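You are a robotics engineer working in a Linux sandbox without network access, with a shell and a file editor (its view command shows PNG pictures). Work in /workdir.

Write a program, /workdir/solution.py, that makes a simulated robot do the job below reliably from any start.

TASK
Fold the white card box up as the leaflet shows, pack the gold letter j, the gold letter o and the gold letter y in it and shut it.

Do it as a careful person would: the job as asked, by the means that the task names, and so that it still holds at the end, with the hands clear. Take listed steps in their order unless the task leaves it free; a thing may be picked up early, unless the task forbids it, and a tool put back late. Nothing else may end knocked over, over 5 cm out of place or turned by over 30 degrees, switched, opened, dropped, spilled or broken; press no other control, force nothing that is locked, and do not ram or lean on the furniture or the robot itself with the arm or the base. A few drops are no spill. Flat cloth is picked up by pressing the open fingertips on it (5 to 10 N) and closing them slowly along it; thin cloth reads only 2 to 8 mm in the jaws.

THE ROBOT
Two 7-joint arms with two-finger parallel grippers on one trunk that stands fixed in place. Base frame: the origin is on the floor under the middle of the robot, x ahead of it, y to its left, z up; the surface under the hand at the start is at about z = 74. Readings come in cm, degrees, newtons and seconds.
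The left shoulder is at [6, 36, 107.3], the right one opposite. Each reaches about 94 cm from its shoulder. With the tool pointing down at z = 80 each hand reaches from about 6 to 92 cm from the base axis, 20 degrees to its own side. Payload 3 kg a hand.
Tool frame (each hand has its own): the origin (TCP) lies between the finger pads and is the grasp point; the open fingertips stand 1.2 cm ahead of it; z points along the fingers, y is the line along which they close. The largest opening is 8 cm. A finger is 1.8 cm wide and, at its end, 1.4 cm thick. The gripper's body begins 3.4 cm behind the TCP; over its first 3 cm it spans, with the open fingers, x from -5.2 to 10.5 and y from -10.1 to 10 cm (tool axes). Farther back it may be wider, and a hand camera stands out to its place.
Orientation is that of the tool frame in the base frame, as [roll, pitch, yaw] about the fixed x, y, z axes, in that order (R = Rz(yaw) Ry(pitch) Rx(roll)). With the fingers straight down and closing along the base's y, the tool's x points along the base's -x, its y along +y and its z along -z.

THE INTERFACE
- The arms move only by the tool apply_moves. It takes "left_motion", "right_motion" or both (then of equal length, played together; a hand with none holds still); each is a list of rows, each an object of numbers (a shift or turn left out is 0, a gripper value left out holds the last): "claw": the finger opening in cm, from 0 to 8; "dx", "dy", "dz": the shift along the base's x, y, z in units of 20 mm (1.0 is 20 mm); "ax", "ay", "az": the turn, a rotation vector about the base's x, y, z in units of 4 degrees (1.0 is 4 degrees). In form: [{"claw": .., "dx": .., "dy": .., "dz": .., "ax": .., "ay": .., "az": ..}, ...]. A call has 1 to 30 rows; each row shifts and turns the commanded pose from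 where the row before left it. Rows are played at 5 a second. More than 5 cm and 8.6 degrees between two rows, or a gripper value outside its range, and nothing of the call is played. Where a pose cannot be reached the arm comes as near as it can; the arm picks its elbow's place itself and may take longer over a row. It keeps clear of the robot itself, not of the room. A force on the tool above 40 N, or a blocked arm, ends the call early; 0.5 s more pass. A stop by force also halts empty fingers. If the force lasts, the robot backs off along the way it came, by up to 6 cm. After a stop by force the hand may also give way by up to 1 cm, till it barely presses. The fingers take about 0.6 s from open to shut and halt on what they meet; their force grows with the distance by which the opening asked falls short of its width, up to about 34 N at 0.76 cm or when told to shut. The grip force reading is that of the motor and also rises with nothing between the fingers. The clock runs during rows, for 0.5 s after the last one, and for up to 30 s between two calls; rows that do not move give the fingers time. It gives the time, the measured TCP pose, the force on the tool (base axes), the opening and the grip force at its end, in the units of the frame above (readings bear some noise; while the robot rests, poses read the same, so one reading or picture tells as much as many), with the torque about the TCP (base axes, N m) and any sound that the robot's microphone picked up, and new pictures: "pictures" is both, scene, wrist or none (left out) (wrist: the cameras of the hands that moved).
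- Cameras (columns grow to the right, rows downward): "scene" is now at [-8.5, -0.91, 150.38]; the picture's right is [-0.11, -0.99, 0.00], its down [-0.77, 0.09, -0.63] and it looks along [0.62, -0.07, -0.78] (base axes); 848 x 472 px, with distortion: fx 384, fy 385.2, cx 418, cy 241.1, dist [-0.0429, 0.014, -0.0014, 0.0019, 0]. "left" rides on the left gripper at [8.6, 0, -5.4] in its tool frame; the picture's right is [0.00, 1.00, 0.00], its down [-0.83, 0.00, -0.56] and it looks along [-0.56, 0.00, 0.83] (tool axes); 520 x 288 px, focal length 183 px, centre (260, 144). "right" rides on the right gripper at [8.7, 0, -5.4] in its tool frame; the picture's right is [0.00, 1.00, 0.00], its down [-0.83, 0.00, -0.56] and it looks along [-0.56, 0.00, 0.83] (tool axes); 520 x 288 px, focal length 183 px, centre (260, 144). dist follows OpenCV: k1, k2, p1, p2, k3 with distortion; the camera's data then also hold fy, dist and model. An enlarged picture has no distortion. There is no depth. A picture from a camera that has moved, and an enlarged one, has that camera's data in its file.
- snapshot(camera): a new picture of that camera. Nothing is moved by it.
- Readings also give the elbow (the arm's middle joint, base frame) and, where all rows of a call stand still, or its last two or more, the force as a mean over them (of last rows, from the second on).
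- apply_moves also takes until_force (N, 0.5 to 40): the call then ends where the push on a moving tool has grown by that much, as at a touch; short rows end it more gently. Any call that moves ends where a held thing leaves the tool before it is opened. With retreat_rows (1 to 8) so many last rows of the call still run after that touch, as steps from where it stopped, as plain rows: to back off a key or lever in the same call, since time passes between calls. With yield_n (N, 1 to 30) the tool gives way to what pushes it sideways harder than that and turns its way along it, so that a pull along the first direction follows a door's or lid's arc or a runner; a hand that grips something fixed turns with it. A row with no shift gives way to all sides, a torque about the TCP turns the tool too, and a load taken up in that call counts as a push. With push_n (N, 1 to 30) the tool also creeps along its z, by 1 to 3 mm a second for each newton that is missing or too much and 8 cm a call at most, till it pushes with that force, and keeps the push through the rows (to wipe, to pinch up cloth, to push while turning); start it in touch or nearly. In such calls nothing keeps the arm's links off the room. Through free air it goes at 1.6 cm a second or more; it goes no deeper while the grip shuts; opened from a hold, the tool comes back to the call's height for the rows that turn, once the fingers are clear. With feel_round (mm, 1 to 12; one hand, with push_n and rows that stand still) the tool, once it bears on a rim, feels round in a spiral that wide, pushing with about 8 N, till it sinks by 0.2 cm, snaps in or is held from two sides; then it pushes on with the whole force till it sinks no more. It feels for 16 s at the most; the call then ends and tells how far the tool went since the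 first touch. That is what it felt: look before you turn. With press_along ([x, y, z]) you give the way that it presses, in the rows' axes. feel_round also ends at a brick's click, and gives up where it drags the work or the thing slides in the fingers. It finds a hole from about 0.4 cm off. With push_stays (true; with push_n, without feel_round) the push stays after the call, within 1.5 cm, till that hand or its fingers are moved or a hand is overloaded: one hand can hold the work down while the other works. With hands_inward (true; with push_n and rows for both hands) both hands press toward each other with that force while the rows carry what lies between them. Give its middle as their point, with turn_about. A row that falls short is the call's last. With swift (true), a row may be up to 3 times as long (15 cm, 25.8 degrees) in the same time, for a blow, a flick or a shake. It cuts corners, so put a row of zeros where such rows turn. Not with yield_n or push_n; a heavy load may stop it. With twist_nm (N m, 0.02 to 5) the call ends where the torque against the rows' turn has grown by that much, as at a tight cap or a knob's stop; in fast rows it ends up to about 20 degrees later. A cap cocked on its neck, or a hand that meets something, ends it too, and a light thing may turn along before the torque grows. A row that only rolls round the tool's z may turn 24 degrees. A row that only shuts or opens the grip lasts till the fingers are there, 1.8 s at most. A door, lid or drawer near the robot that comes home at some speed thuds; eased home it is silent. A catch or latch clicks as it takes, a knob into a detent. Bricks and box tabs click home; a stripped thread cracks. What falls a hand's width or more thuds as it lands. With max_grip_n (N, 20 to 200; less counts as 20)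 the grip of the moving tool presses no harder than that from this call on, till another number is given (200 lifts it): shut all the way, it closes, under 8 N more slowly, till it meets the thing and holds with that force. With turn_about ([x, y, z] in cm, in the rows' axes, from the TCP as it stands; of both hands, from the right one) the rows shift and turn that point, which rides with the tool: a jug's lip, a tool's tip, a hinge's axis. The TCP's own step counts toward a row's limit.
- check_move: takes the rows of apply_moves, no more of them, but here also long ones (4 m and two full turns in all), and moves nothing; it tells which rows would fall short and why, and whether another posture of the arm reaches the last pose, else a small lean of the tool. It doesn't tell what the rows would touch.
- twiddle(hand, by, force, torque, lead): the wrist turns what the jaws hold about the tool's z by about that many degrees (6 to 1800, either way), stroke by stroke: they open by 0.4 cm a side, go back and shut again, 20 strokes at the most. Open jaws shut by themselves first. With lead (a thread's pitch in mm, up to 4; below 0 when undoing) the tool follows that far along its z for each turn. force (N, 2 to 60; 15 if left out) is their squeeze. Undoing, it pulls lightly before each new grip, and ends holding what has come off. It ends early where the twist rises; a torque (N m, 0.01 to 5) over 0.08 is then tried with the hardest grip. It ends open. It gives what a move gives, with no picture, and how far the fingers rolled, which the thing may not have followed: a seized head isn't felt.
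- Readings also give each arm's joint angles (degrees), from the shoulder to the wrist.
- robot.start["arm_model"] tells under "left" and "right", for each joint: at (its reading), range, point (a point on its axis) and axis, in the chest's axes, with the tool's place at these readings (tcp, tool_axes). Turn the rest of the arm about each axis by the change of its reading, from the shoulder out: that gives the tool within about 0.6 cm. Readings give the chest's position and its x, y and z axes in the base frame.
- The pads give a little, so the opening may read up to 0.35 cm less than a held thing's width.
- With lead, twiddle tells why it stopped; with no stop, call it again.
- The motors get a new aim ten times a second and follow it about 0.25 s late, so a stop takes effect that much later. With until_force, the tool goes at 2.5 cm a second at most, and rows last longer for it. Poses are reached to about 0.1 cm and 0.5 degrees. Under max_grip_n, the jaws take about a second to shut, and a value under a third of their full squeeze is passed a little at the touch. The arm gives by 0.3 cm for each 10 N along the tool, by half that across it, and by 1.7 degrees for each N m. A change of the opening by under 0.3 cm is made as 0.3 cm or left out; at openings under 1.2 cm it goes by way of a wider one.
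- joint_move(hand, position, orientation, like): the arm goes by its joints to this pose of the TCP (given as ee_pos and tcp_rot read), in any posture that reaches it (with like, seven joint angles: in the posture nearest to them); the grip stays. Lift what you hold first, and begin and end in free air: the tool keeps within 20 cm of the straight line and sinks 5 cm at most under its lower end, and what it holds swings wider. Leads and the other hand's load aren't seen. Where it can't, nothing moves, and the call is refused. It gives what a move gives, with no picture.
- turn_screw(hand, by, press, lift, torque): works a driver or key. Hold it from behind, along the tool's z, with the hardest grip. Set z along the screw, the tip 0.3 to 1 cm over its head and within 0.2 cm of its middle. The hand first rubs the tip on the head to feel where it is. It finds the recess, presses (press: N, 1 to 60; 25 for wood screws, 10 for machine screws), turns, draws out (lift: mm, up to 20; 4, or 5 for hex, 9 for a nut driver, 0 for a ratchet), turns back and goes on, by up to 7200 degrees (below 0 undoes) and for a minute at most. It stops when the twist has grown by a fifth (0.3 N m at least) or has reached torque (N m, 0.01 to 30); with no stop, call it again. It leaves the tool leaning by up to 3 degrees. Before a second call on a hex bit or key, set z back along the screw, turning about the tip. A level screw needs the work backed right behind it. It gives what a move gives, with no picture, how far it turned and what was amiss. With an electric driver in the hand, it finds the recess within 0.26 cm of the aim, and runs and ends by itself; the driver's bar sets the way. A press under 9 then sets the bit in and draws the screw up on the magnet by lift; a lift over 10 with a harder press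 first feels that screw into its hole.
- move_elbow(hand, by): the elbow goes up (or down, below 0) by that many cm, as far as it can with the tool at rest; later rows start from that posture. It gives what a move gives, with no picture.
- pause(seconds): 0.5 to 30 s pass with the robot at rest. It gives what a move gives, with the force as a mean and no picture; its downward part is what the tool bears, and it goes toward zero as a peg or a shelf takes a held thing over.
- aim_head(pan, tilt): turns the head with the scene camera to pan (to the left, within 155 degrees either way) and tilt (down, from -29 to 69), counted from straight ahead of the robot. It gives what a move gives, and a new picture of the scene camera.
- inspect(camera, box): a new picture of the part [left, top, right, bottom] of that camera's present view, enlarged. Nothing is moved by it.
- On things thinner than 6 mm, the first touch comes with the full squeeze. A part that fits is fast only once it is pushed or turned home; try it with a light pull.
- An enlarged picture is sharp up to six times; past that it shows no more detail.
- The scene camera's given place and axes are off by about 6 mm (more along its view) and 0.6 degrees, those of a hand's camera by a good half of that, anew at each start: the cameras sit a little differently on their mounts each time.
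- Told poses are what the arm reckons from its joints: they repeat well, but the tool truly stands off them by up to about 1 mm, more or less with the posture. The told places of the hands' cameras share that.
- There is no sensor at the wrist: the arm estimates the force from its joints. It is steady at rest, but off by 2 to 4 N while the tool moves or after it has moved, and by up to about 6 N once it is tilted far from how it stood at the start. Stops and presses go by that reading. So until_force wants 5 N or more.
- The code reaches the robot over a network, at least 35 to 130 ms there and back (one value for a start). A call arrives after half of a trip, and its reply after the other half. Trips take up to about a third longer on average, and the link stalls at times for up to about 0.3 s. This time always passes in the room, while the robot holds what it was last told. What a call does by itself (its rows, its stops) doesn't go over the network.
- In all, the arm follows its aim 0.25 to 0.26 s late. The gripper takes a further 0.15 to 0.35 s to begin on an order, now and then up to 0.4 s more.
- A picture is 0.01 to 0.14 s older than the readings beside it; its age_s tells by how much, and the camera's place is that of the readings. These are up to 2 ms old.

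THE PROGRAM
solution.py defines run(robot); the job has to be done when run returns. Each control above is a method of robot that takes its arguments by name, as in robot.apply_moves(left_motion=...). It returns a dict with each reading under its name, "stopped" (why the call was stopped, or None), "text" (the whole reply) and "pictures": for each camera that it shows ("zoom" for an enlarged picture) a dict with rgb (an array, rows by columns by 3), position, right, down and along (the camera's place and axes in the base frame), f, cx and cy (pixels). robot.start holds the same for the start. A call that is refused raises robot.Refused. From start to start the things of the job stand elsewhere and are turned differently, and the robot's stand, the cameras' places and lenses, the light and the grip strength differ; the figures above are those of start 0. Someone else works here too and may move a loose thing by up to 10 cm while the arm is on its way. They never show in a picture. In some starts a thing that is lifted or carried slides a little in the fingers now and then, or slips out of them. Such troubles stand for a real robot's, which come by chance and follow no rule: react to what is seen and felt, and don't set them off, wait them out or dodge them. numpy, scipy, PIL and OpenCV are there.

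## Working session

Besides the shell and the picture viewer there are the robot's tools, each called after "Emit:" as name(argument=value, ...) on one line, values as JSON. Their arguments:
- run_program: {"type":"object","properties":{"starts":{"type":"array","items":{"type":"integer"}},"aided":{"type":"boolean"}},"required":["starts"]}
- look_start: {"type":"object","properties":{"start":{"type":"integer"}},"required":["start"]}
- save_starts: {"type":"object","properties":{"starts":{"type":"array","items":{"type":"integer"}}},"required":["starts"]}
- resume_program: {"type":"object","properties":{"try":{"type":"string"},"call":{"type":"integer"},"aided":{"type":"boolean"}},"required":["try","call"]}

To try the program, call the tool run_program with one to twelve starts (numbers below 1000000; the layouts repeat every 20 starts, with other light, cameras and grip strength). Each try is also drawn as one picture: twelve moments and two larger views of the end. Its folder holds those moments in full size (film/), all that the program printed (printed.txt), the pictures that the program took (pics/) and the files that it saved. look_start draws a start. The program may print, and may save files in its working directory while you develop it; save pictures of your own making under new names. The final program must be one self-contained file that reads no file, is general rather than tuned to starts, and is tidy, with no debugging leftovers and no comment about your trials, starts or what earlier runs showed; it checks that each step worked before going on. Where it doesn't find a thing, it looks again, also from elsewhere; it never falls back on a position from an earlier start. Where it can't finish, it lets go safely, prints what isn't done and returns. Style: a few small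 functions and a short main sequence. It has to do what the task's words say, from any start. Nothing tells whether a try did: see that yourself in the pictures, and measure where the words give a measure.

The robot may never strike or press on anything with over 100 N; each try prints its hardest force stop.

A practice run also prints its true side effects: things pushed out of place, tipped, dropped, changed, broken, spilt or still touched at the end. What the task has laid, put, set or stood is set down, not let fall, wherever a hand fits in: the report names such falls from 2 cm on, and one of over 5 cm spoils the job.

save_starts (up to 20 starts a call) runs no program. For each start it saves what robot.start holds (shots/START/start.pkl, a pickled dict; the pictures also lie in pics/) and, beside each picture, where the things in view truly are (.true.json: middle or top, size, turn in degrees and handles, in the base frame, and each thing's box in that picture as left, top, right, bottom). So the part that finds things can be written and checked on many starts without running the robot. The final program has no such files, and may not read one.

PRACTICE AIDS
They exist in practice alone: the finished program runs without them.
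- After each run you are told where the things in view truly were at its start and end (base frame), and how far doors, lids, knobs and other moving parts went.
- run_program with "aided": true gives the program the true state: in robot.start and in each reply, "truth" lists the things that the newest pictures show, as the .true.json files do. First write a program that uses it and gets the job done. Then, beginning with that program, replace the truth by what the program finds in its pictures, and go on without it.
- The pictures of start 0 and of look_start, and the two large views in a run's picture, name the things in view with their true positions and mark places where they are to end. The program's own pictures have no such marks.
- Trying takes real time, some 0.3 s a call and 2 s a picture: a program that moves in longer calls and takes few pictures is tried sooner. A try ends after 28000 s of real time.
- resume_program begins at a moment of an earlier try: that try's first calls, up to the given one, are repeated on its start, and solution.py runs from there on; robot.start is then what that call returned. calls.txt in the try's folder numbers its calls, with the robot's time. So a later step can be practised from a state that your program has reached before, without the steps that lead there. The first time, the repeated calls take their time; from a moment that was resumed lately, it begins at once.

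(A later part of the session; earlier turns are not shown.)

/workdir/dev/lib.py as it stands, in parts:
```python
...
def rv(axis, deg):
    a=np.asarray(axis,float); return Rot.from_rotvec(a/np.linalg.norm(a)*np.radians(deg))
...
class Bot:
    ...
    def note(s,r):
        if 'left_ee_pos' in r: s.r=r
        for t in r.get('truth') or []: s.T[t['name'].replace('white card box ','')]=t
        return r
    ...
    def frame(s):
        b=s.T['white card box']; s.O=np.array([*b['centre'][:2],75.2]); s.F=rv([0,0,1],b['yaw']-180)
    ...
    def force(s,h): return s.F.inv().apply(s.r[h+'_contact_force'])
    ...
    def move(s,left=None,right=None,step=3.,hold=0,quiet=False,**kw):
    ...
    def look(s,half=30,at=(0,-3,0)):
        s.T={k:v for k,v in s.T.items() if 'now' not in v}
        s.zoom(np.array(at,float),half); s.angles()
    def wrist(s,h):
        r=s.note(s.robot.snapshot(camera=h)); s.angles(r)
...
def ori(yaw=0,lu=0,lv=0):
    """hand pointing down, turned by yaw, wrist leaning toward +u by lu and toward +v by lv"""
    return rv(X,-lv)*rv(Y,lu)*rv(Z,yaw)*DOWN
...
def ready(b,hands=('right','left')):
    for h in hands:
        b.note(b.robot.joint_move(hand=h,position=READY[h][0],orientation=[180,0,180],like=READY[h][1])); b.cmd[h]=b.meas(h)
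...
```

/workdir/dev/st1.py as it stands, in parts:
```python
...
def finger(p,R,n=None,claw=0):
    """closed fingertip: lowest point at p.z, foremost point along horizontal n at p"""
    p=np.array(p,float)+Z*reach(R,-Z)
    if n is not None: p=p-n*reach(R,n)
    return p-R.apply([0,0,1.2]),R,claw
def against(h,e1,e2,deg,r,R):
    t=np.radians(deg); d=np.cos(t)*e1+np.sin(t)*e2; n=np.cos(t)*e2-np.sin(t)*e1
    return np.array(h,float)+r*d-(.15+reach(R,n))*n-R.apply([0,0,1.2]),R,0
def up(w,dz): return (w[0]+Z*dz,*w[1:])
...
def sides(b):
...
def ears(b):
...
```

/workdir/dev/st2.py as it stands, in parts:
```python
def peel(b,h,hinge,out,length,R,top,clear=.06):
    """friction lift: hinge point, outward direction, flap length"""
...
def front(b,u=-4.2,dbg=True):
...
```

```bash
cd /workdir; cat dev/lib.py; echo ------; cat dev/st1.py; echo ------; cat dev/st2.py; echo -----; cat dev/mk.sh
```

```text
import numpy as np, cv2, json
from scipy.spatial.transform import Rotation as Rot, Slerp
np.set_printoptions(suppress=True, precision=2, linewidth=200)
def rv(axis, deg):
    a=np.asarray(axis,float); return Rot.from_rotvec(a/np.linalg.norm(a)*np.radians(deg))
DOWN=Rot.from_euler('xyz',[180,0,180],degrees=True)
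class Bot:
    def __init__(s,robot):
        s.robot=robot; s.r=robot.start; s.T={}; s.note(s.r)
        s.cmd={h:s.meas(h) for h in('left','right')}
        s.O=np.zeros(3); s.F=Rot.identity(); s.n=0
    def note(s,r):
        if 'left_ee_pos' in r: s.r=r
        for t in r.get('truth') or []: s.T[t['name'].replace('white card box ','')]=t
        return r
    def meas(s,h): return np.array(s.r[h+'_ee_pos']),Rot.from_euler('xyz',s.r[h+'_tcp_rot'],degrees=True)
    def frame(s):
        b=s.T['white card box']; s.O=np.array([*b['centre'][:2],75.2]); s.F=rv([0,0,1],b['yaw']-180)
    def W(s,p,R): return s.O+s.F.apply(p), s.F*R
    def B(s,h):
        p,R=s.meas(h); return s.F.inv().apply(p-s.O), s.F.inv()*R
    def force(s,h): return s.F.inv().apply(s.r[h+'_contact_force'])
    def rows(s,h,way,step,n=None):
        p0,R0=s.cmd[h]; segs=[]
        for w in way:
            p,R=s.W(w[0],w[1]); d=p-p0; a=(R*R0.inv()).as_rotvec(degrees=True)
            segs.append((d,a,w[2] if len(w)>2 else None,max(1,int(np.ceil(max(np.linalg.norm(d)/step,np.linalg.norm(a)/8.4))))));p0,R0=p,R
        return segs
    def move(s,left=None,right=None,step=3.,hold=0,quiet=False,**kw):
        ways={h:(w if isinstance(w,list) else [w]) for h,w in(('left',left),('right',right)) if w is not None}
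        segs={h:s.rows(h,w,step) for h,w in ways.items()}
        m=max(len(v) for v in segs.values()); rows={h:[] for h in ways}
        for i in range(m):
            n=max(v[i][3] for v in segs.values() if i<len(v))
            for h,v in segs.items():
                if i>=len(v): rows[h]+=[{'dx':0.}]*n; continue
                d,a,c,_=v[i]; row=dict(zip(('dx','dy','dz','ax','ay','az'),map(float,[*(d/n/2),*(a/n/4)])))
                if c is not None: row['claw']=float(c)
                rows[h]+=[row]*n
        for h in rows: rows[h]+=[{'dx':0.}]*hold
        N=len(next(iter(rows.values())))
        for i in range(0,N,30):
            k=dict(kw)
            if i+30<N: k.pop('pictures',None)
            r=s.note(s.robot.apply_moves(**{h+'_motion':v[i:i+30] for h,v in rows.items()},**k))
            if r['stopped']: break
        for h,w in ways.items():
            s.cmd[h]=s.meas(h) if (r['stopped'] or 'push_n' in kw) else s.W(*w[-1][:2])
            if np.linalg.norm(s.cmd[h][0]-s.meas(h)[0])>.3 and np.linalg.norm(s.force(h))<5.5: print('   SHORT',h,s.B(h)[0]-w[-1][0]); s.cmd[h]=s.meas(h)
            if not quiet:
                p,R=s.B(h); e=np.degrees((R*w[-1][1].inv()).magnitude())
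                f=lambda a,n:' '.join('%.*f'%(n,x) for x in a); print(f"{h[0]} {f(p,1)} e {f(p-np.array(w[-1][0]),1)} F {f(s.force(h),0)} g{r[h+'_finger_gap']:.2f}",*(['%.0fdeg'%e] if e>1.5 else []),r.get('sound') or '')
        extra=[l for l in r['text'].split('\n') if not l.startswith(('left_','right_','clock','chest','head','left joints allow','right joints allow','stopped in row','hardest press','stops so far'))]
        if (r['stopped'] and 'as much as was asked' not in r['stopped']) or extra: print('   STOP',(r['stopped'] or '')[:70],[e[:260] for e in extra])
        return r
    def zoom(s,p,half=20,cam='scene'):
        c=s.cam if cam=='scene' else s.note(s.robot.snapshot(camera=cam))['pictures'][cam]
        d=s.O+s.F.apply(p)-c['position']; z=d@c['along']; x=d@c['right']/z*c['f']+c['cx']; y=d@c['down']/z*c['f']+c['cy']; w=half/z*c['f']
        H,Wd=c['rgb'].shape[:2]
        return s.note(s.robot.inspect(camera=cam,box=[int(max(0,x-w)),int(max(0,y-w*.56)),int(min(Wd,x+w)),int(min(H,y+w*.56))]))['pictures']['zoom']
    @property
    def cam(s):
        if not hasattr(s,'_cam'):
            s._cam=(s.robot.start.get('pictures') or {}).get('scene') or s.note(s.robot.snapshot(camera='scene'))['pictures']['scene']
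        return s._cam
    def angles(s,r=None):
        L=(r or {}).get('truth') or list(s.T.values())
        print('   ',' '.join(f"{''.join(w[0] for w in t['name'][15:].split()) if t['name'][15:]!='lid' else 'lid'}={t['now']:.0f}" for t in sorted(L,key=lambda t:t['name']) if abs(t.get('now',0))>.7),*['@%.1f,%.1f,%.0f'%(*s.F.inv().apply(np.array(t['centre'])-s.O)[:2],(t['yaw']-s.F.as_rotvec(degrees=True)[2]+90)%180-90)+(' tilt%d'%t['tilt'] if t['tilt'] else '') for t in L if t['name']=='white card box'])
    def look(s,half=30,at=(0,-3,0)):
        s.T={k:v for k,v in s.T.items() if 'now' not in v}
        s.zoom(np.array(at,float),half); s.angles()
    def wrist(s,h):
        r=s.note(s.robot.snapshot(camera=h)); s.angles(r)
X,Y,Z=np.eye(3)
def ori(yaw=0,lu=0,lv=0):
    """hand pointing down, turned by yaw, wrist leaning toward +u by lu and toward +v by lv"""
    return rv(X,-lv)*rv(Y,lu)*rv(Z,yaw)*DOWN
def tip(p,R,off=(0,0,1.2)): return np.array(p,float)-R.apply(off)
import re
BOXES=[(68,-19.8,6),(62.8,-24.3,4),(67.6,-10,0),(56.5,-12,-3),(43,-17.3,0),(47,-5.7,-6),(57.3,-2,-1)]
def check(b,L,R,verbose=False):
    rows={}
    n=max(len(L),len(R))
    for h,way in(('left',L),('right',R)):
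        way=list(way)+[way[-1]]*(n-len(way)); rows[h+'_motion']=[]
        for d,a,c,_ in b.rows(h,way,99):
            row=dict(zip(('dx','dy','dz','ax','ay','az'),map(float,[*(d/2),*(a/4)])))
            if c is not None: row['claw']=float(c)
            rows[h+'_motion'].append(row)
    r=b.robot.check_move(**rows)
    if verbose: print({k:v for k,v in r.items() if k!='truth'})
    return r['text']
def J(b,tag=''):
    print('   ',tag,*[f"{h[0]} q {np.round(b.r[h+'_joint angles']).astype(int)} el {np.round(b.r[h+'_elbow']).astype(int)}" for h in('left','right')])
READY={'left':([50,16,98],[-65,53,98,133,-57,71,65]),'right':([50,-30,98],[-89,54,103,140,-57,70,49])}
def ready(b,hands=('right','left')):
    for h in hands:
        b.note(b.robot.joint_move(hand=h,position=READY[h][0],orientation=[180,0,180],like=READY[h][1])); b.cmd[h]=b.meas(h)
def brief(t):
    if 'every row' in t: return 'ok'
    return ' | '.join(f"{h[0]}{r} {w[:22]} {d}" for h,r,w,d in re.findall(r'(left|right) hand would fall short:.*?row (\d+)[^(]*\((?:row \d+: )?(?:the arm )?([^;]*);[^\d]*([\d.]+)',t,re.S)) or t[:300]
------
TIP=np.array([[x,y,0] for x in(-.9,.9) for y in(-1.35,1.35)])
def reach(R,n): return (R.apply(TIP)@n).max()
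def finger(p,R,n=None,claw=0):
    """closed fingertip: lowest point at p.z, foremost point along horizontal n at p"""
    p=np.array(p,float)+Z*reach(R,-Z)
    if n is not None: p=p-n*reach(R,n)
    return p-R.apply([0,0,1.2]),R,claw
def against(h,e1,e2,deg,r,R):
    t=np.radians(deg); d=np.cos(t)*e1+np.sin(t)*e2; n=np.cos(t)*e2-np.sin(t)*e1
    return np.array(h,float)+r*d-(.15+reach(R,n))*n-R.apply([0,0,1.2]),R,0
def up(w,dz): return (w[0]+Z*dz,*w[1:])
def pin(b,h,u,v,R,G=8,low=(.9,0,1.2)):
    P=lambda z:(tip([u,v,z],R,low),R,G)
    b.move(**{h:[P(7),P(.8)]},quiet=True)
    b.move(**{h:P(-.6)},until_force=6,step=.15,quiet=True)
    b.move(**{h:b.B(h)},push_n=25,push_stays=True,press_along=[0,0,-1],hold=6,quiet=True)
def rise(b,h,z):
    b.cmd[h]=b.meas(h); p,R=b.B(h); b.move(**{h:([p[0],p[1],z],R)},quiet=True)
def touch(b,h,P,z0=.5,z1=-1.6):
    b.move(**{h:P(z0)},quiet=True)
    b.move(**{h:P(z1)},until_force=6,step=.15,quiet=True)
    return b.B(h)[0][2]-P(0)[0][2]
def shift(b,d):
    R=ori(0,-10); P=lambda u,z:(tip([u,-3,z],R,(.9,0,1.2)),R,8)
    b.move(right=P(14.7,7),quiet=True)
    z=touch(b,'right',lambda z:P(14.7,z))+.04
    b.move(right=[P(14.7,z),P(14-d,z),P(14.7-d,z),P(14.7-d,2)],step=.4,quiet=True)
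    b.O=b.O+b.F.apply([-d,0,0])
def lift_side(b,h,s,v,lv=0):
    def P(u,z,lean=-6): return finger([s*u,v,z],ori(15,s*lean,lv),-s*X)
    b.move(**{h:[P(14.7,7),P(14.7,2)]},quiet=True)
    z=max(touch(b,h,lambda z:P(14.7,z))+.06,-.6)
    b.move(**{h:P(14.7,z)},quiet=True)
    b.move(**{h:P(13.2,z)},until_force=7,step=.1,quiet=True)
    e=s*(b.B(h)[0][0]-P(0,0)[0][0]); print('board %.2f edge %.2f'%(z,e))
    r=5.35-.2
    b.move(**{h:[P(e-5.35+r*np.cos(t),z+r*np.sin(t)) for t in np.radians(np.arange(0,61,6))]},step=.6,hold=1)
    b.move(**{h:[P(e-1.3,5),P(e+.5,5),P(e+.5,7)]},step=2,quiet=True)
def overfold(b,h,s,v):
    R=lambda lean:ori(10,s*(lean/2-7),-8)
    P=lambda u,z,lean:finger([s*u,v,z],R(lean),-s*X)
    A=lambda a,lean:against([s*8.65,v,.15],s*X,Z,a,3.8,R(lean))
    b.move(**{h:[P(14.6,7.5,0),P(14.6,1.3,0)]},quiet=True)
    b.move(**{h:[P(13.4,1.4,0),P(12.7,2.4,2),P(11.4,3.6,4),P(10.1,4.2,6),A(95,8),A(110,10),A(125,12),A(135,14),A(147,15)]},step=.7,hold=3)
    b.move(**{h:[A(120,12),up(A(95,8),.5),P(10.5,7.5,5)]},step=1.5,quiet=True)
def sides(b):
    RL=ori(-90,0,20)
    d=np.clip(b.O[0]-50,0,5)
    if d>1: shift(b,d); rise(b,'right',8)
    pin(b,'left',-8,5.5,RL)
    lift_side(b,'right',1,3,0); b.wrist('right')
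    rise(b,'left',9)
    b.move(right=[([12,-7,10],ori(10)),([-11,-5,12],ori(20,12))],left=[([-6,14,9],RL),([3,14,9],RL)],quiet=True)
    pin(b,'left',3.5,6,ori(-110,0,15))
    lift_side(b,'right',-1,3,0); b.wrist('right')
    rise(b,'left',8); pin(b,'left',0,17,ori(-90,0,18))
    for s in(-1,1): overfold(b,'right',s,2); b.wrist('right')
END={'left':1,'right':-1}
def across(h,lu=0): return ori(-90,lu,22) if h=='left' else ori(90,lu,-12)
def pinch(b,h,s):
    P=lambda z,g,u=0:(np.array([s*(8.65+u),END[h]*4.5,z]),across(h),g)
    b.move(**{h:[P(10,4,.8),P(4.2,4,.8)]},quiet=True)
    b.move(**{h:P(4.2,0)},hold=4,step=.3)
    b.move(**{h:b.B(h)},push_n=18,push_stays=True,press_along=[0,0,-1],hold=5)
def let_go(b,h):
    b.cmd[h]=b.meas(h); p,R=b.B(h); o=X*np.sign(p[0])*.8
    b.move(**{h:[(p,R,4),(p+o,R),(p+o+Z*.01,R),(p+o+Z*6,R)]},quiet=True)
def ear(b,h,s,top=140):
    t=END[h]; A=lambda a:against([s*8.65,t*7.83,3.7],t*Y,-s*X,a,3.9,across(h,-8*s))
    b.move(**{h:[up(A(-18),5),A(-18)]},quiet=True)
    b.move(**{h:[A(a) for a in np.linspace(-5,top,10)]},step=1,hold=4)
    b.move(**{h:[A(110),A(80),A(60),up(A(60),5)]},step=2,quiet=True); b.wrist(h)
def ears(b):
    for s in(-1,1):
        pinch(b,'right',s)
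        rise(b,'left',9) if s<0 else let_go(b,'left')
        ear(b,'left',s)
        pinch(b,'left',s); let_go(b,'right')
        ear(b,'right',s)
    pinch(b,'right',1); let_go(b,'left')
------
def peel(b,h,hinge,out,length,R,top,clear=.06):
    """friction lift: hinge point, outward direction, flap length"""
    P=lambda d,z:finger(np.array(hinge)+out*d+Z*z,R,-out)
    b.move(**{h:[P(length+.7,7),P(length+.7,2)]},quiet=True)
    z=max(touch(b,h,lambda z:P(length+.7,z))+clear,-.6)
    b.move(**{h:P(length+.7,z)},quiet=True)
    b.move(**{h:P(length-.8,z)},until_force=7,step=.1,quiet=True)
    e=(b.B(h)[0]-P(length,0)[0])@out; print('board %.2f edge %.2f'%(z,e))
    r=length-.2; A=lambda t,r=r:P(e+r*np.cos(np.radians(t)),z+r*np.sin(np.radians(t)))
    b.move(**{h:[A(t) for t in np.arange(0,top+1,6)]},step=.6,hold=1); b.wrist(h)
    b.move(**{h:[A(top,length+1),P(length+1,length+1)]},step=2,quiet=True)
    return e
def straddle(u,v,z,lean,gap):
    """inner finger's pad corner at (v,z)"""
    R=ori(0,0,lean); return np.array([u,v,z])-R.apply([0,-gap/2,1.2]),R,gap
def front(b,u=-4.2,dbg=True):
    h='left'
    peel(b,h,[1.5,13.8,0],Y,5.45,ori(-15,0,-4),84); b.wrist(h)
    R=ori(0); T=lambda v,z,g:(np.array([0,v,z]),R,g)
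    C=lambda a,g=0:T(8.15+5.31*np.cos(np.radians(a)),4.3+5.31*np.sin(np.radians(a)),g)
    for way in([T(17.6,8,4),T(17.6,3.4,4),T(16.6,3.4,4),T(14.8,5,4),T(12.4,5,4)],[T(12.4,4.3,4),C(0,1.5),C(0)],[C(a) for a in(10,20,30)],[C(a) for a in(45,60)],[C(a) for a in(75,92)],
       [C(75),C(60),C(48)],[C(48,3),up(C(48,3),.01),up(C(48,3),5)]):
        b.move(left=way,step=1,hold=3)
        if dbg: b.wrist(h)
    S=lambda *a:straddle(u,*a)
    for way in([S(15,11,35,4.5),S(15,6,35,4.5)],[S(10.5,6,35,4.5)],[S(8.5,6,35,4.5)],[S(6.5,6,35,4.5)],[S(4.6,6,35,4.5)],
       [S(4.4,4.6,24,4.3)],[S(4.5,3.4,14,3.9)],[S(5,2.4,6,3.3)],[S(5.9,1.7,0,2.4)],[S(7.3,1.7,0,1.0)],[S(7.8,1.7,0,0)]):
        b.move(left=way,step=1,hold=2)
        if dbg: b.wrist(h)
    b.move(left=[S(6.3,1.7,0,3),S(6.3,1.71,0,3),S(6.3,8,0,3)]); b.wrist(h)
-----
#!/bin/bash
cat /workdir/dev/lib.py - > /workdir/solution.py
```

```bash
cd /workdir; cat runs/043_start0/printed.txt | tail -60; cat runs/043_start0/calls.txt | tail -50 | cut -c1-140; ls runs/043_start0/pics | tail -30; tail -12 runs/043_start0/solution.py; cat dev/mont.py
```

```text
board 0.07 edge 0.02
l 1.5 15.8 7.0 e -0.0 -0.0 0.4 F -3 5 9 g0.00 
    iw=20 lbe=70 lfe=73 ls=90 rbe=74 rfe=73 wt=62 @0.1,0.0,0
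    iw=5 lbe=70 lfe=73 ls=90 rbe=74 rfe=73 wt=28 @0.1,0.0,0
l 0.0 12.3 5.3 e 0.0 -0.1 0.3 F -2 3 7 g4.05 
    iw=18 lbe=70 lfe=73 ls=91 rbe=74 rfe=73 rs=72 wt=66 @0.1,0.0,0
l 0.1 13.5 4.3 e 0.1 0.1 -0.0 F -3 4 2 g0.26 
    fw=3 iw=14 lbe=70 lfe=73 ls=90 rbe=74 rfe=73 rs=72 wt=74 @0.1,-0.1,0
l -0.1 12.8 6.6 e -0.1 0.1 -0.3 F -5 4 -5 g0.28 
    bw=1 fw=26 iw=8 lbe=70 lfe=75 ls=86 rbe=74 rfe=73 rs=72 wt=56 @0.0,-0.1,0 tilt1
l 0.0 10.8 8.8 e 0.0 -0.0 -0.1 F -1 2 -7 g0.28 
    fw=60 iw=4 lbe=70 lfe=88 ls=91 rbe=74 rfe=77 rs=70 wt=27 @0.1,-0.1,0 tilt1
l 0.1 8.0 9.5 e 0.1 0.0 -0.1 F -0 3 -5 g0.28 
    fw=89 iw=-7 lbe=70 lfe=90 ls=91 rbe=74 rfe=90 rs=68 wt=9 @0.0,-0.1,0 tilt1
l 0.0 11.5 8.3 e 0.0 -0.2 0.0 F -0 -2 -3 g0.28 
    fw=52 iw=3 lbe=70 lfe=88 ls=91 rbe=74 rfe=74 rs=68 wt=34 @0.1,0.0,0
l 0.0 11.6 13.2 e 0.0 -0.1 -0.0 F -2 0 -0 g2.97 
    fw=43 iw=2 lbe=70 lfe=87 ls=90 rbe=74 rfe=74 wt=32 @0.1,0.0,0
l -4.2 17.6 5.7 e -0.0 0.0 -0.0 F -2 0 2 g4.47 
    fw=43 iw=2 lbe=70 lfe=87 ls=90 rbe=74 rfe=74 wt=32 @0.1,0.0,0
l -4.2 13.0 5.8 e 0.0 0.0 0.1 F -1 1 3 g4.48 
    fw=67 iw=3 lbe=70 lfe=88 ls=90 rbe=74 rfe=79 rs=67 wt=50 @0.1,0.0,0
l -4.2 11.0 5.7 e -0.0 -0.0 0.1 F -2 1 4 g4.48 
    fw=83 iw=4 lbe=70 lfe=89 ls=90 rbe=74 rfe=97 rs=67 wt=53 @0.1,0.0,0
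l -4.2 9.3 5.8 e 0.0 0.2 0.1 F -4 10 5 g4.40 
    fw=91 iw=2 lbe=70 lfe=103 ls=90 rbe=74 rfe=112 rs=69 wt=56 @0.1,-0.4,1
l -4.1 7.2 5.9 e 0.1 0.1 0.2 F -2 7 7 g4.46 
    fw=91 iw=8 lbe=70 lfe=108 ls=90 rbe=74 rfe=121 rs=78 wt=69 @0.0,-0.5,2
l -4.1 6.8 5.6 e 0.1 -0.0 0.7 F -3 5 19 g4.21 
    fw=91 iw=10 lbe=70 lfe=108 ls=90 rbe=74 rfe=128 rs=92 wt=84 @0.0,-0.5,2
l -4.0 6.6 6.1 e 0.2 -0.1 2.0 F -2 0 7 g3.97 5deg 
   STOP stopped in row 3 (left hand): the force on the tool passed its limit a []
    fw=90 iw=9 lbe=70 lfe=90 ls=90 rbe=74 rfe=115 rs=89 wt=84 @0.1,-0.4,1
l -3.8 6.4 6.2 e 0.4 -0.4 2.7 F -4 1 7 g3.44 7deg 
   STOP stopped in row 4 (left hand): the force on the tool passed its limit a []
    fw=90 iw=11 lbe=70 lfe=90 ls=90 rbe=74 rfe=113 rs=91 wt=85 @0.2,-0.5,1
l -3.8 6.3 5.9 e 0.4 -0.8 3.0 F -0 0 -1 g3.31 7deg 
   STOP stopped in row 4 (left hand): the force on the tool passed its limit a []
    fw=89 iw=47 lbe=70 lfe=90 ls=90 rbe=74 rfe=94 rs=86 wt=64 @0.3,-0.7,1
l -3.9 6.8 5.1 e 0.3 -1.0 2.2 F -1 1 0 g1.43 2deg 
   STOP stopped in row 5 (left hand): the force on the tool passed its limit a []
    fw=89 iw=63 lbe=70 lfe=90 ls=90 rbe=74 rfe=90 rs=90 wt=96 @0.3,-0.8,1
l -3.9 6.9 5.2 e 0.3 -0.9 2.3 F -2 -0 3 g1.36 3deg 
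   STOP stopped in row 4 (left hand): the force on the tool passed its limit a []
    fw=89 iw=66 lbe=70 lfe=90 ls=90 rbe=74 rfe=90 rs=90 wt=94 @0.3,-0.8,1
l -4.3 7.8 9.2 e -0.1 0.0 -0.0 F -1 -1 -0 g2.96 
    fw=58 iw=36 lbe=70 lfe=88 ls=90 rbe=73 rfe=78 rs=74 wt=58 @0.3,-0.7,1
    fw=58 iw=36 lbe=70 lfe=88 ls=90 rbe=73 rfe=78 rs=74 wt=58 @0.3,-0.7,1
80 164.4 s apply_moves
81 164.5 s snapshot
82 167.7 s apply_moves
83 168.4 s apply_moves
84 170.2 s apply_moves
85 170.9 s apply_moves
86 174.1 s apply_moves
87 177.8 s apply_moves
88 177.9 s snapshot
89 179.3 s apply_moves
90 179.3 s snapshot
91 184.1 s apply_moves
92 184.2 s snapshot
93 186.5 s apply_moves
94 186.5 s snapshot
95 188.3 s apply_moves
96 188.4 s snapshot
97 190.4 s apply_moves
98 190.4 s snapshot
99 192.4 s apply_moves
100 192.5 s snapshot
101 194.9 s apply_moves
102 194.9 s snapshot
103 197.9 s apply_moves
104 198.0 s snapshot
105 201.6 s apply_moves
106 201.7 s snapshot
107 203.6 s apply_moves
108 203.7 s snapshot
109 205.3 s apply_moves
110 205.3 s snapshot
111 206.7 s apply_moves
112 206.8 s snapshot
113 208.2 s apply_moves
114 208.2 s snapshot
115 209.6 s apply_moves
116 209.7 s snapshot
117 210.8 s apply_moves
118 210.9 s snapshot
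119 212.1 s apply_moves
120 212.1 s snapshot
121 213.4 s apply_moves
122 213.6 s snapshot
123 215.2 s apply_moves
124 215.2 s snapshot
125 216.6 s apply_moves
126 216.6 s snapshot
127 218.2 s apply_moves
128 218.3 s snapshot
129 218.3 s inspect
131_left.json
131_left.png
133_left.json
133_left.png
135_left.json
135_left.png
137_left.json
137_left.png
140_left.json
140_left.png
142_left.json
142_left.png
144_left.json
144_left.png
146_left.json
146_left.png
148_left.json
148_left.png
150_left.json
150_left.png
152_left.json
152_left.png
154_left.json
154_left.png
157_left.json
157_left.png
159_left.json
159_left.png
160_zoom.json
160_zoom.png
       [C(75),C(60),C(48)],[C(48,3),up(C(48,3),.01),up(C(48,3),5)]):
        b.move(left=way,step=1,hold=3)
        if dbg: b.wrist(h)
    S=lambda *a:straddle(u,*a)
    for way in([S(15,11,35,4.5),S(15,6,35,4.5)],[S(10.5,6,35,4.5)],[S(8.5,6,35,4.5)],[S(6.5,6,35,4.5)],[S(4.6,6,35,4.5)],
       [S(4.4,4.6,24,4.3)],[S(4.5,3.4,14,3.9)],[S(5,2.4,6,3.3)],[S(5.9,1.7,0,2.4)],[S(7.3,1.7,0,1.0)],[S(7.8,1.7,0,0)]):
        b.move(left=way,step=1,hold=2)
        if dbg: b.wrist(h)
    b.move(left=[S(6.3,1.7,0,3),S(6.3,1.71,0,3),S(6.3,8,0,3)]); b.wrist(h)
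def run(robot):
    b=Bot(robot); b.O=np.array([54.3,-11.8,75.2]); b.F=rv(Z,-3)
    front(b); b.look()
import sys,cv2,numpy as np,glob
# mont.py run cols scale [first last | list]
run=sorted(glob.glob(f'/workdir/runs/{sys.argv[1]}*'))[0]; cols=int(sys.argv[2]); sc=float(sys.argv[3])
fs=[f for f in sorted(glob.glob(run+'/pics/*.png')) if '000_' not in f.split('/')[-1]]
if len(sys.argv)>4:
    sel=sys.argv[4]
    if sel=='film': fs=sorted(glob.glob(run+'/film/*.png'))
    elif sel[0].isalpha(): fs=[f for f in fs if sel in f.split('/')[-1]]
    else:
        ids=[]
        for t in sel.split(','):
            a=t.split('-'); ids+=list(range(int(a[0]),int(a[-1])+1))
        fs=[f for f in fs if int(f.split('/')[-1][:3]) in ids]
W,H=int(848*sc),int(475*sc); ims=[]
for f in fs:
    im=cv2.imread(f); k=min(W/im.shape[1],H/im.shape[0]); im=cv2.resize(im,None,fx=k,fy=k,interpolation=cv2.INTER_AREA)[:H,:W]
    o=np.zeros((H,W,3),'u1'); o[:im.shape[0],:im.shape[1]]=im; cv2.putText(o,f.split('/')[-1][:-4],(3,14),0,.45,(0,255,255),1); ims.append(o)
ims+=[np.zeros((H,W,3),'u1')]*(-len(ims)%cols)
cv2.imwrite('/tmp/m.png',np.vstack([np.hstack(ims[i:i+cols]) for i in range(0,len(ims),cols)])); print(len(fs))
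```

```bash
cd /workdir; python3 dev/mont.py 043 3 0.62 131-160
```

```text
15
```

View /tmp/m.png

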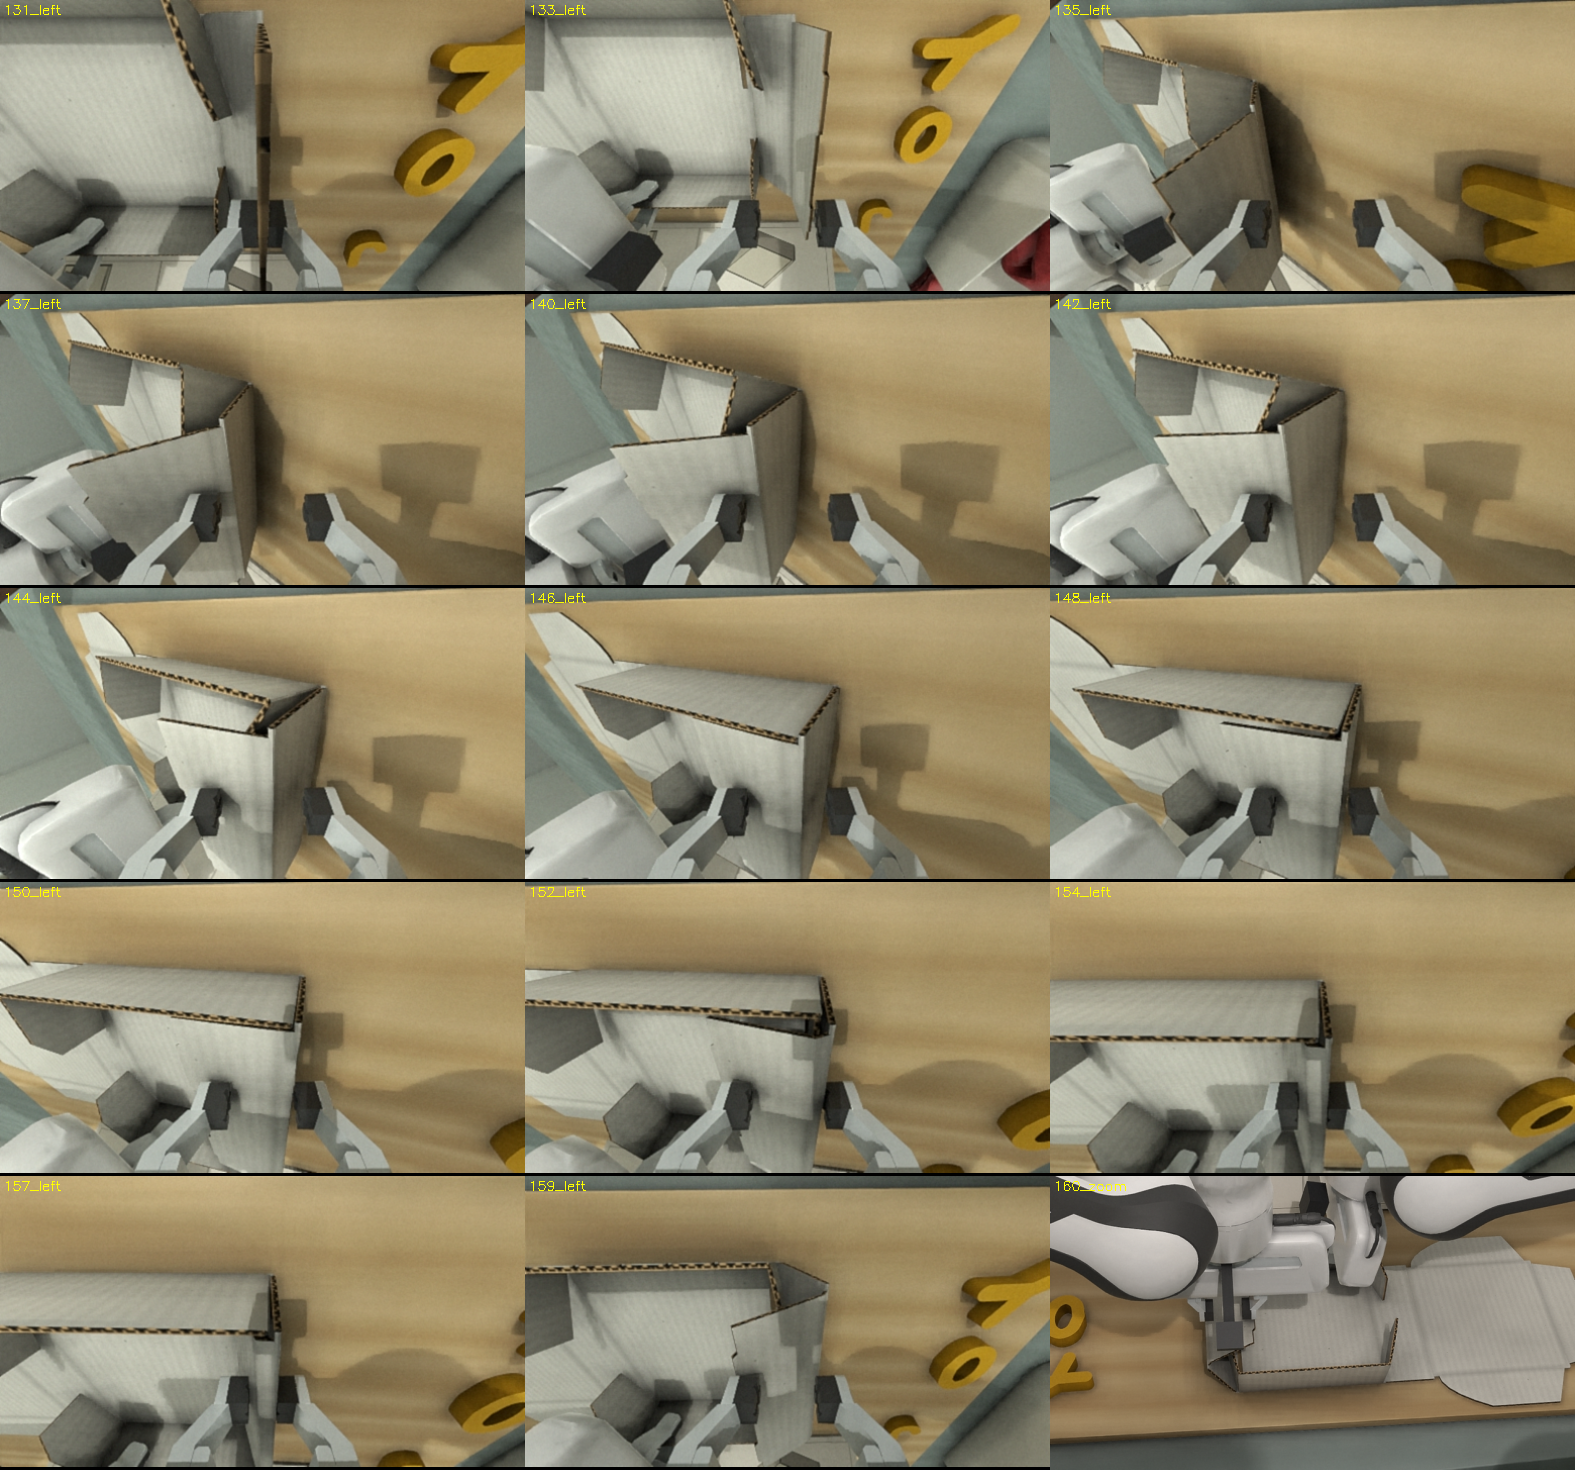

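```bash
cd /workdir
tail -22 runs/039_start0/printed.txt; tail -16 runs/039_start0/calls.txt; tail -8 runs/039_start0/solution.py; grep -n "def overfold" -A8 runs/039_start0/solution.py
```

```text
    ls=26 [([54.1, -11.8, 75.4], 177.0, 0)]
   SHORT left [-0.1   0.12 -1.08]
board -0.60 edge 13.80
[61] right at [-12.3    3.49   5.23] err [-0.19 -0.01  0.05] 0.2deg F [-7.76 -2.91  4.9 ] gap 0.0
    ls=26 rs=26 [([54.1, -11.8, 75.3], 177.0, 0)]
   SHORT left [-0.15  0.06 -1.13]
[76] right at [-6.09  1.83  4.2 ] err [-0.13  0.    0.05] 0.5deg F [-8.97 -0.77  4.7 ] gap 0.0
    ls=26 rbe=-1 rfe=-1 rs=72 [([54.5, -11.7, 75.3], 178.0, 0)]
[87] right at [6.35 1.75 4.33] err [ 0.51 -0.08  0.36] 0.4deg F [7.18 0.48 8.8 ] gap 0.0
    ls=73 rfe=-1 rs=72 [([54.1, -11.7, 75.3], 177.0, 0)]
[96] right at [ 5.32 -6.42  4.81] err [ 0.22 -0.11 -0.07] 0.5deg F [-0.1  -1.91  2.4 ] gap 0.0
    lfe=-1 ls=76 rfe=-1 [([53.0, -11.3, 75.4], 174.0, 0)]
[102] right at [-10.76 -10.37   6.1 ] err [-5.66 -4.06  1.22] 1.3deg F [0.35 2.82 5.  ] gap 0.2
   STOP stopped in row 4 (right hand): the force on the tool passed its limit  []
    bw=-2 fw=-2 iw=3 lfe=-1 lid=-1 rbe=-3 rfe=-1 rs=90 wt=2 [([55.3, -11.8, 76.9], -179.0, 5)]
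[110] right at [ 8.63 -3.6   3.94] err [-0.02 -0.1  -0.06] 0.2deg F [-1.9  0.   1.5] gap 0.0
[112] right at [ 8.64 -3.69  2.7 ] err [ 0.01 -0.09 -1.24] 0.3deg F [-0.21  2.09  4.3 ] gap 0.0
[120] left at [5.17 6.64 4.75] err [-0.03 -0.02 -0.07] 0.2deg F [-2.95  0.85  0.2 ] gap 0.0
    ls=1 rfe=-1 [([53.0, -11.0, 75.5], 175.0, 1)]
[129] left at [-5.21  6.73  4.84] err [-0.02  0.06  0.02] 0.5deg F [-2.83  6.16  6.  ] gap 0.0
    iw=1 lbe=1 llw=1 rfe=2 rs=80 wt=1 [([54.4, -10.4, 75.4], 168.0, 0)]
    iw=1 lbe=1 llw=1 rfe=2 rs=79 wt=1 [([54.4, -10.4, 75.4], 168.0, 0)]
49 102.5 s apply_moves
50 105.2 s apply_moves
51 105.3 s snapshot
52 107.7 s apply_moves
53 110.2 s apply_moves
54 112.0 s apply_moves
55 113.2 s apply_moves
56 115.3 s apply_moves
57 120.0 s apply_moves
58 121.6 s apply_moves
59 121.7 s snapshot
60 124.1 s apply_moves
61 128.8 s apply_moves
62 130.4 s apply_moves
63 130.5 s snapshot
64 130.6 s inspect
    b.move(**{h:b.B(h)},push_n=12,push_stays=True,press_along=[0,0,-1],hold=5)
def front_ears(b):
    pinch(b,'right',1,-3.5,ori(90,0,-20))
    rise(b,'left',9)
    for s in(1,-1): ear(b,'left',s,1,ori(-90,-8*s,20)); b.wrist('left')
def run(robot):
    b=Bot(robot); b.frame(); ready(b)
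    sides(b); front_ears(b); b.look()
140:def overfold(b,h,s,v):
141-    R=lambda lean:ori(10,s*(lean/2-7),-8)
142-    P=lambda u,z,lean:finger([s*u,v,z],R(lean),-s*X)
143-    A=lambda a,lean:against([s*8.65,v,.15],s*X,Z,a,3.8,R(lean))
144-    b.move(**{h:[P(14.6,7.5,0),P(14.6,1.3,0)]},quiet=True)
145-    b.move(**{h:[P(13.4,1.4,0),P(12.7,2.4,2),P(11.4,3.6,4),P(10.1,4.2,6),A(95,8),A(110,10),A(125,12),A(135,14),A(147,15)]},step=.7,hold=3)
146-    b.move(**{h:[A(120,12),up(A(95,8),.5),P(10.5,7.5,5)]},step=1.5,quiet=True)
147-def ear(b,h,s,t,R,top=137):
148-    A=lambda a:against([s*9.1,t*7.83,3.7],t*Y,-s*X,a,3.7,R)
```

```bash
cd /workdir; cat dev/st1.py dev/st2.py - <<'E' | dev/mk.sh
def of(b,h,s,v,top,wait):
    R=lambda lean:ori(10,s*(lean/2-7),-8)
    P=lambda u,z,lean:finger([s*u,v,z],R(lean),-s*X)
    A=lambda a,lean:against([s*8.65,v,.15],s*X,Z,a,3.8,R(lean))
    b.move(**{h:[P(11.6,7.5,4),P(11.6,3.6,4)]},quiet=True)
    b.move(**{h:[P(10.1,4.2,6),A(95,8),A(110,10),A(125,12),A(135,14),A(top,15)]},step=.7,hold=3); b.wrist(h)
    if wait: b.note(b.robot.pause(seconds=wait)); print(b.force(h)); b.wrist(h)
    b.move(**{h:[A(120,12),up(A(95,8),.5),P(10.5,7.5,5)]},step=1.5,quiet=True); b.wrist(h)
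def run(robot):
    b=Bot(robot); b.O=np.array([54.1,-11.7,75.2]); b.F=rv(Z,-3)
    of(b,'right',1,2,147,5); of(b,'right',1,2,147,20); of(b,'right',1,2,155,0); of(b,'right',1,2,155,8)
    b.note(b.robot.pause(seconds=20)); b.wrist('right')
    of(b,'right',-1,2,155,0); of(b,'right',-1,2,160,5)
    b.look()
E
```

```text
(no output)
```

Emit:
resume_program(try="039_start0", call=43, aided=true)

```text
start 0: the program ran to its end; ended at 197 s after 42 calls; force stops 0; side effects: letter box inner is still touched; picture: runs/044_start0/film.png
truly, at the start (base frame, cm): white card box middle [56.5, -11.9, 75.3], turned 177.0 degrees; gold letter j middle [72.7, 12.4, 76.0], turned -86.0 degrees; white card box inside top [56.5, -12.1, 75.5], turned 177.0 degrees; gold letter o middle [58.1, 14.6, 76.0], turned -97.0 degrees; gold letter y middle [49.2, 15.1, 76.0], turned -148.0 degrees; white card box right side middle [45.2, -11.4, 75.3], turned to -0.0 degrees (shut 90.0, open 0.0); white card box right back ear middle [44.7, -22.1, 75.3], turned to 0.0 degrees (shut 90.0, open 0.0); white card box back wall middle [56.0, -22.7, 75.3], turned to -0.0 degrees (shut 90.0, open 0.0); red t-shirt middle [76.0, 37.5, 77.6], its own corners (two of the hem, then the upper outer ends) [[75.6, 45.4, 74.5], [76.4, 38.2, 74.5], [66.2, 32.6, 74.5], [83.7, 43.0, 74.5]], the middle of its top edge [73.7, 29.1, 74.9], 20% lying open; shirt basket middle [75.1, 37.8, 78.0], turned -180.0 degrees; white card box right front ear middle [45.7, -0.6, 75.3], turned to -0.0 degrees (shut 90.0, open 0.0); white card box right lid wing middle [45.3, -32.9, 75.3], turned to 0.0 degrees (shut 90.0, open 0.0); white card box front wall middle [57.0, -1.1, 75.3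], turned to -0.0 degrees (shut 90.0, open 0.0); white card box lid middle [55.5, -33.0, 75.3], turned to 0.0 degrees (shut 90.0, open 0.0); white card box left side middle [67.8, -12.5, 75.3], turned to -0.0 degrees (shut 90.0, open 0.0); packing board middle [67.2, -15.1, 74.6], turned -93.0 degrees
truly, at the end (base frame, cm): white card box middle [54.8, -11.6, 75.3], turned 179.0 degrees; gold letter j middle [72.7, 12.4, 76.0], turned -86.0 degrees; white card box inside top [54.8, -11.8, 75.5], turned 179.0 degrees; gold letter o middle [58.1, 14.5, 76.0], turned -97.0 degrees; gold letter y middle [49.2, 15.1, 76.0], turned -148.0 degrees; white card box inner wall middle [55.2, 5.1, 75.3], turned to 0.4 degrees (shut 90.0, open 0.0); white card box wall top middle [55.1, 2.2, 75.3], turned to -0.4 degrees (shut 90.0, open 0.0); white card box front wall middle [55.0, -0.8, 75.3], turned to -0.0 degrees (shut 90.0, open 0.0); white card box right side middle [46.0, -11.4, 78.0], turned to 87.6 degrees (shut 90.0, open 0.0); white card box left front ear middle [64.2, -1.1, 78.0], turned to -7.5 degrees (shut 90.0, open 0.0); white card box right front ear middle [45.7, -0.7, 78.0], turned to -12.3 degrees (shut 90.0, open 0.0); white card box right back ear middle [45.2, -22.1, 78.0], turned to -12.6 degrees (shut 90.0, open 0.0); white card box left side middle [63.6, -11.8, 78.0], turned to 86.4 degrees (shut 90.0, open 0.0); white card box back wall middle [54.6, -22.5, 75.4], turned to 0.0 degrees (shut 90.0, open 0.0); packing board middle [67.2, -15.1, 74.6], turned -93.0 degrees; white card box right lid wing middle [44.1, -32.9, 75.4], turned to 0.0 degrees (shut 90.0, open 0.0)
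truly, parts that move: white card box right side turns from 90 (shut) to 0 (open) degrees: -0 at the start, -0 to 149 on the way, 87.6 at the end; white card box right back ear turns from 90 (shut) to 0 (open) degrees: 0 at the start, -30.4 to 0 on the way, -12.6 at the end; white card box back wall turns from 90 (shut) to 0 (open) degrees: -0 at the start, -0 to 0.1 on the way, 0 at the end; white card box right front ear turns from 90 (shut) to 0 (open) degrees: -0 at the start, -30 to -0 on the way, -12.3 at the end; white card box right lid wing turns from 90 (shut) to 0 (open) degrees: 0 at the start, 0 to 0 on the way, 0 at the end; white card box front wall turns from 90 (shut) to 0 (open) degrees: -0 at the start, -0 to -0 on the way, -0 at the end; white card box lid turns from 90 (shut) to 0 (open) degrees: 0 at the start, 0 to 0 on the way, 0 at the end; white card box left side turns from 90 (shut) to 0 (open) degrees: -0 at the start, -0 to 145.4 on the way, 86.4 at the end
r 6.2 1.8 4.3 e 0.3 -0.1 0.4 F 6 -1 8 g0.00 
    lbe=-7 lfe=-7 ls=140 rbe=-1 rfe=-1 rs=72 @-0.2,-0.0,0
[ 4.23 -0.48  6.4 ]
    lbe=-12 lfe=-12 ls=142 rbe=-1 rfe=-1 rs=72 @-0.2,-0.0,0
    ls=83 rfe=-1 rs=72 @-0.2,-0.0,0
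r 6.2 1.8 4.3 e 0.4 -0.1 0.3 F 6 2 6 g0.00 
    lbe=-7 lfe=-7 ls=140 rbe=-1 rfe=-1 rs=72 @-0.2,-0.0,-1
[3.35 1.08 5.4 ]
    lbe=-11 lfe=-11 ls=141 rfe=-1 rs=72 @-0.3,-0.0,-1
    ls=84 rfe=-1 rs=72 @-0.3,-0.0,-1
r 6.0 1.8 4.2 e 0.5 0.0 0.7 F 9 1 12 g0.00 
    lbe=-10 lfe=-10 ls=142 rfe=-1 rs=72 @-0.4,-0.0,-1
    ls=84 rfe=-1 rs=72 @-0.4,-0.0,-1
r 6.0 1.8 4.1 e 0.5 -0.0 0.6 F 9 0 9 g0.00 
    lbe=-10 lfe=-10 ls=142 rfe=-1 rs=72 @-0.4,-0.0,-1
[5.1  0.17 6.6 ]
    lbe=-21 lfe=-21 ls=145 rfe=-1 rs=72 @-0.5,-0.0,-1
    lbe=-8 lfe=-8 ls=86 rfe=-1 rs=72 @-0.4,-0.0,-1
    lbe=-8 lfe=-8 ls=86 rfe=-1 rs=72 @-0.2,-0.1,0
r -5.8 1.8 4.1 e -0.2 -0.0 0.4 F -14 -2 15 g0.00 
    lbe=-8 lfe=-8 ls=86 rbe=-12 rfe=-12 rs=143 @0.4,0.0,1
    lfe=-8 ls=86 rs=78 @0.4,0.0,1
r -5.6 1.8 3.9 e -0.3 -0.0 0.6 F -15 -3 18 g0.00 
    lbe=-8 lfe=-8 ls=86 rbe=-14 rfe=-13 rs=144 @0.7,0.1,2
[-7.86 -0.91 11.2 ]
    lbe=-8 lfe=-8 ls=86 rbe=-30 rfe=-30 rs=149 @0.7,0.1,2
    lfe=-8 ls=86 rbe=-13 rfe=-12 rs=88 @0.7,0.1,2
    lfe=-8 ls=86 rbe=-13 rfe=-12 rs=88 @0.7,0.1,2
```

```bash
cd /workdir
python3 - <<'E'
import re
s=open('dev/st1.py').read()
s=s.replace("A(135,14),A(147,15)]},step=.7,hold=3)\n","A(135,14),up(A(147,15),-.4)]},step=.7,hold=3)\n    b.note(b.robot.pause(seconds=6)); print(b.force(h)); b.wrist(h)\n")
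open('dev/st1.py','w').write(s)
s=open('dev/st2.py').read()
i=s.index('def front(')
s=s[:i]+'''def front(b):
    h='left'
    peel(b,h,[1.5,13.8,0],Y,5.45,ori(-15,0,-4),84)
    R=ori(0); T=lambda v,z,g:(np.array([0,v,z]),R,g)
    C=lambda a,g=0:T(8.15+5.31*np.cos(np.radians(a)),4.3+5.31*np.sin(np.radians(a)),g)
    b.move(left=[T(17.6,8,4),T(17.6,3.4,4),T(16.6,3.4,4),T(14.8,5,4),T(12.4,5,4)],step=1,quiet=True)
    b.move(left=[T(12.4,4.3,4),C(0,1.5),C(0)],step=1,hold=3)
    b.move(left=[C(a) for a in np.linspace(10,88,8)],step=.7,hold=12); b.wrist(h)
    b.move(left=[C(75),C(60),C(52),C(52,3),up(C(52,3),.01),up(C(52,3),5)],step=1,quiet=True); b.wrist(h)
def roll(b,u=-4.2,dbg=True):
    h='left'
    def S(v,z,lean,gap):
        R=ori(0,0,lean); return np.array([u,v,z])-R.apply([0,gap/2,1.2]),R,gap
    for way in([S(19,10,28,4.8),S(19,4.6,28,4.8)],[S(14,4,38,4.8)],[S(11,3.9,40,4.8)],[S(9.4,3.9,40,4.8)],[S(8.45,3.9,40,4.8)],
       [S(8.45,3.2,30,4.5)],[S(8.45,3,20,4.2)],[S(8.45,2.8,10,3.8)],[S(8.45,2.4,3,3.2)],[S(8.45,2,0,2.4)],[S(8.4,2,0,1.5)],[S(8.35,2,0,.8)]):
        b.move(left=way,step=1,hold=2)
        if dbg: b.wrist(h)
    b.move(left=[S(9,2,0,3),S(9,2.01,0,3),S(9,8,0,3)]); b.wrist(h)
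'''
open('dev/st2.py','w').write(s)
E
cat dev/st1.py dev/st2.py - <<'E' | dev/mk.sh
def run(robot):
    b=Bot(robot); b.frame(); ready(b)
    sides(b); b.look(); b.frame(); ears(b); b.look(); b.frame(); print(b.O,b.F.as_rotvec(degrees=True)); front(b); roll(b); b.look()
E
python3 dev/fake.py 0 10 12 2>&1 | tail -5
```

```text
0 arms 0.4@roll:213hh 1.6@front:205hh 1.6@roll:215hh 1.8@sides:157hh | leaf 0.8@sides:151r 1.2@ears:179l | reach 7.8@ears:180l | joint 11.9@ears:180l2
10 arms 0.4@roll:213hh 1.6@front:205hh 1.6@roll:215hh 1.8@sides:157hh | leaf 0.8@sides:151r 1.2@ears:179l | reach -2.6@ears:182l -2.0@ears:180l 0.0@front:200l | joint -66.2@ears:180l4 -62.4@roll:213l4 -39.8@front:200l4 -38.9@front:203l4
12 arms 0.4@roll:213hh 1.6@front:205hh 1.6@roll:215hh 1.7@sides:157hh | leaf 0.3@sides:153r | reach 14.8@ears:180l | joint 3.6@ears:181r4
```

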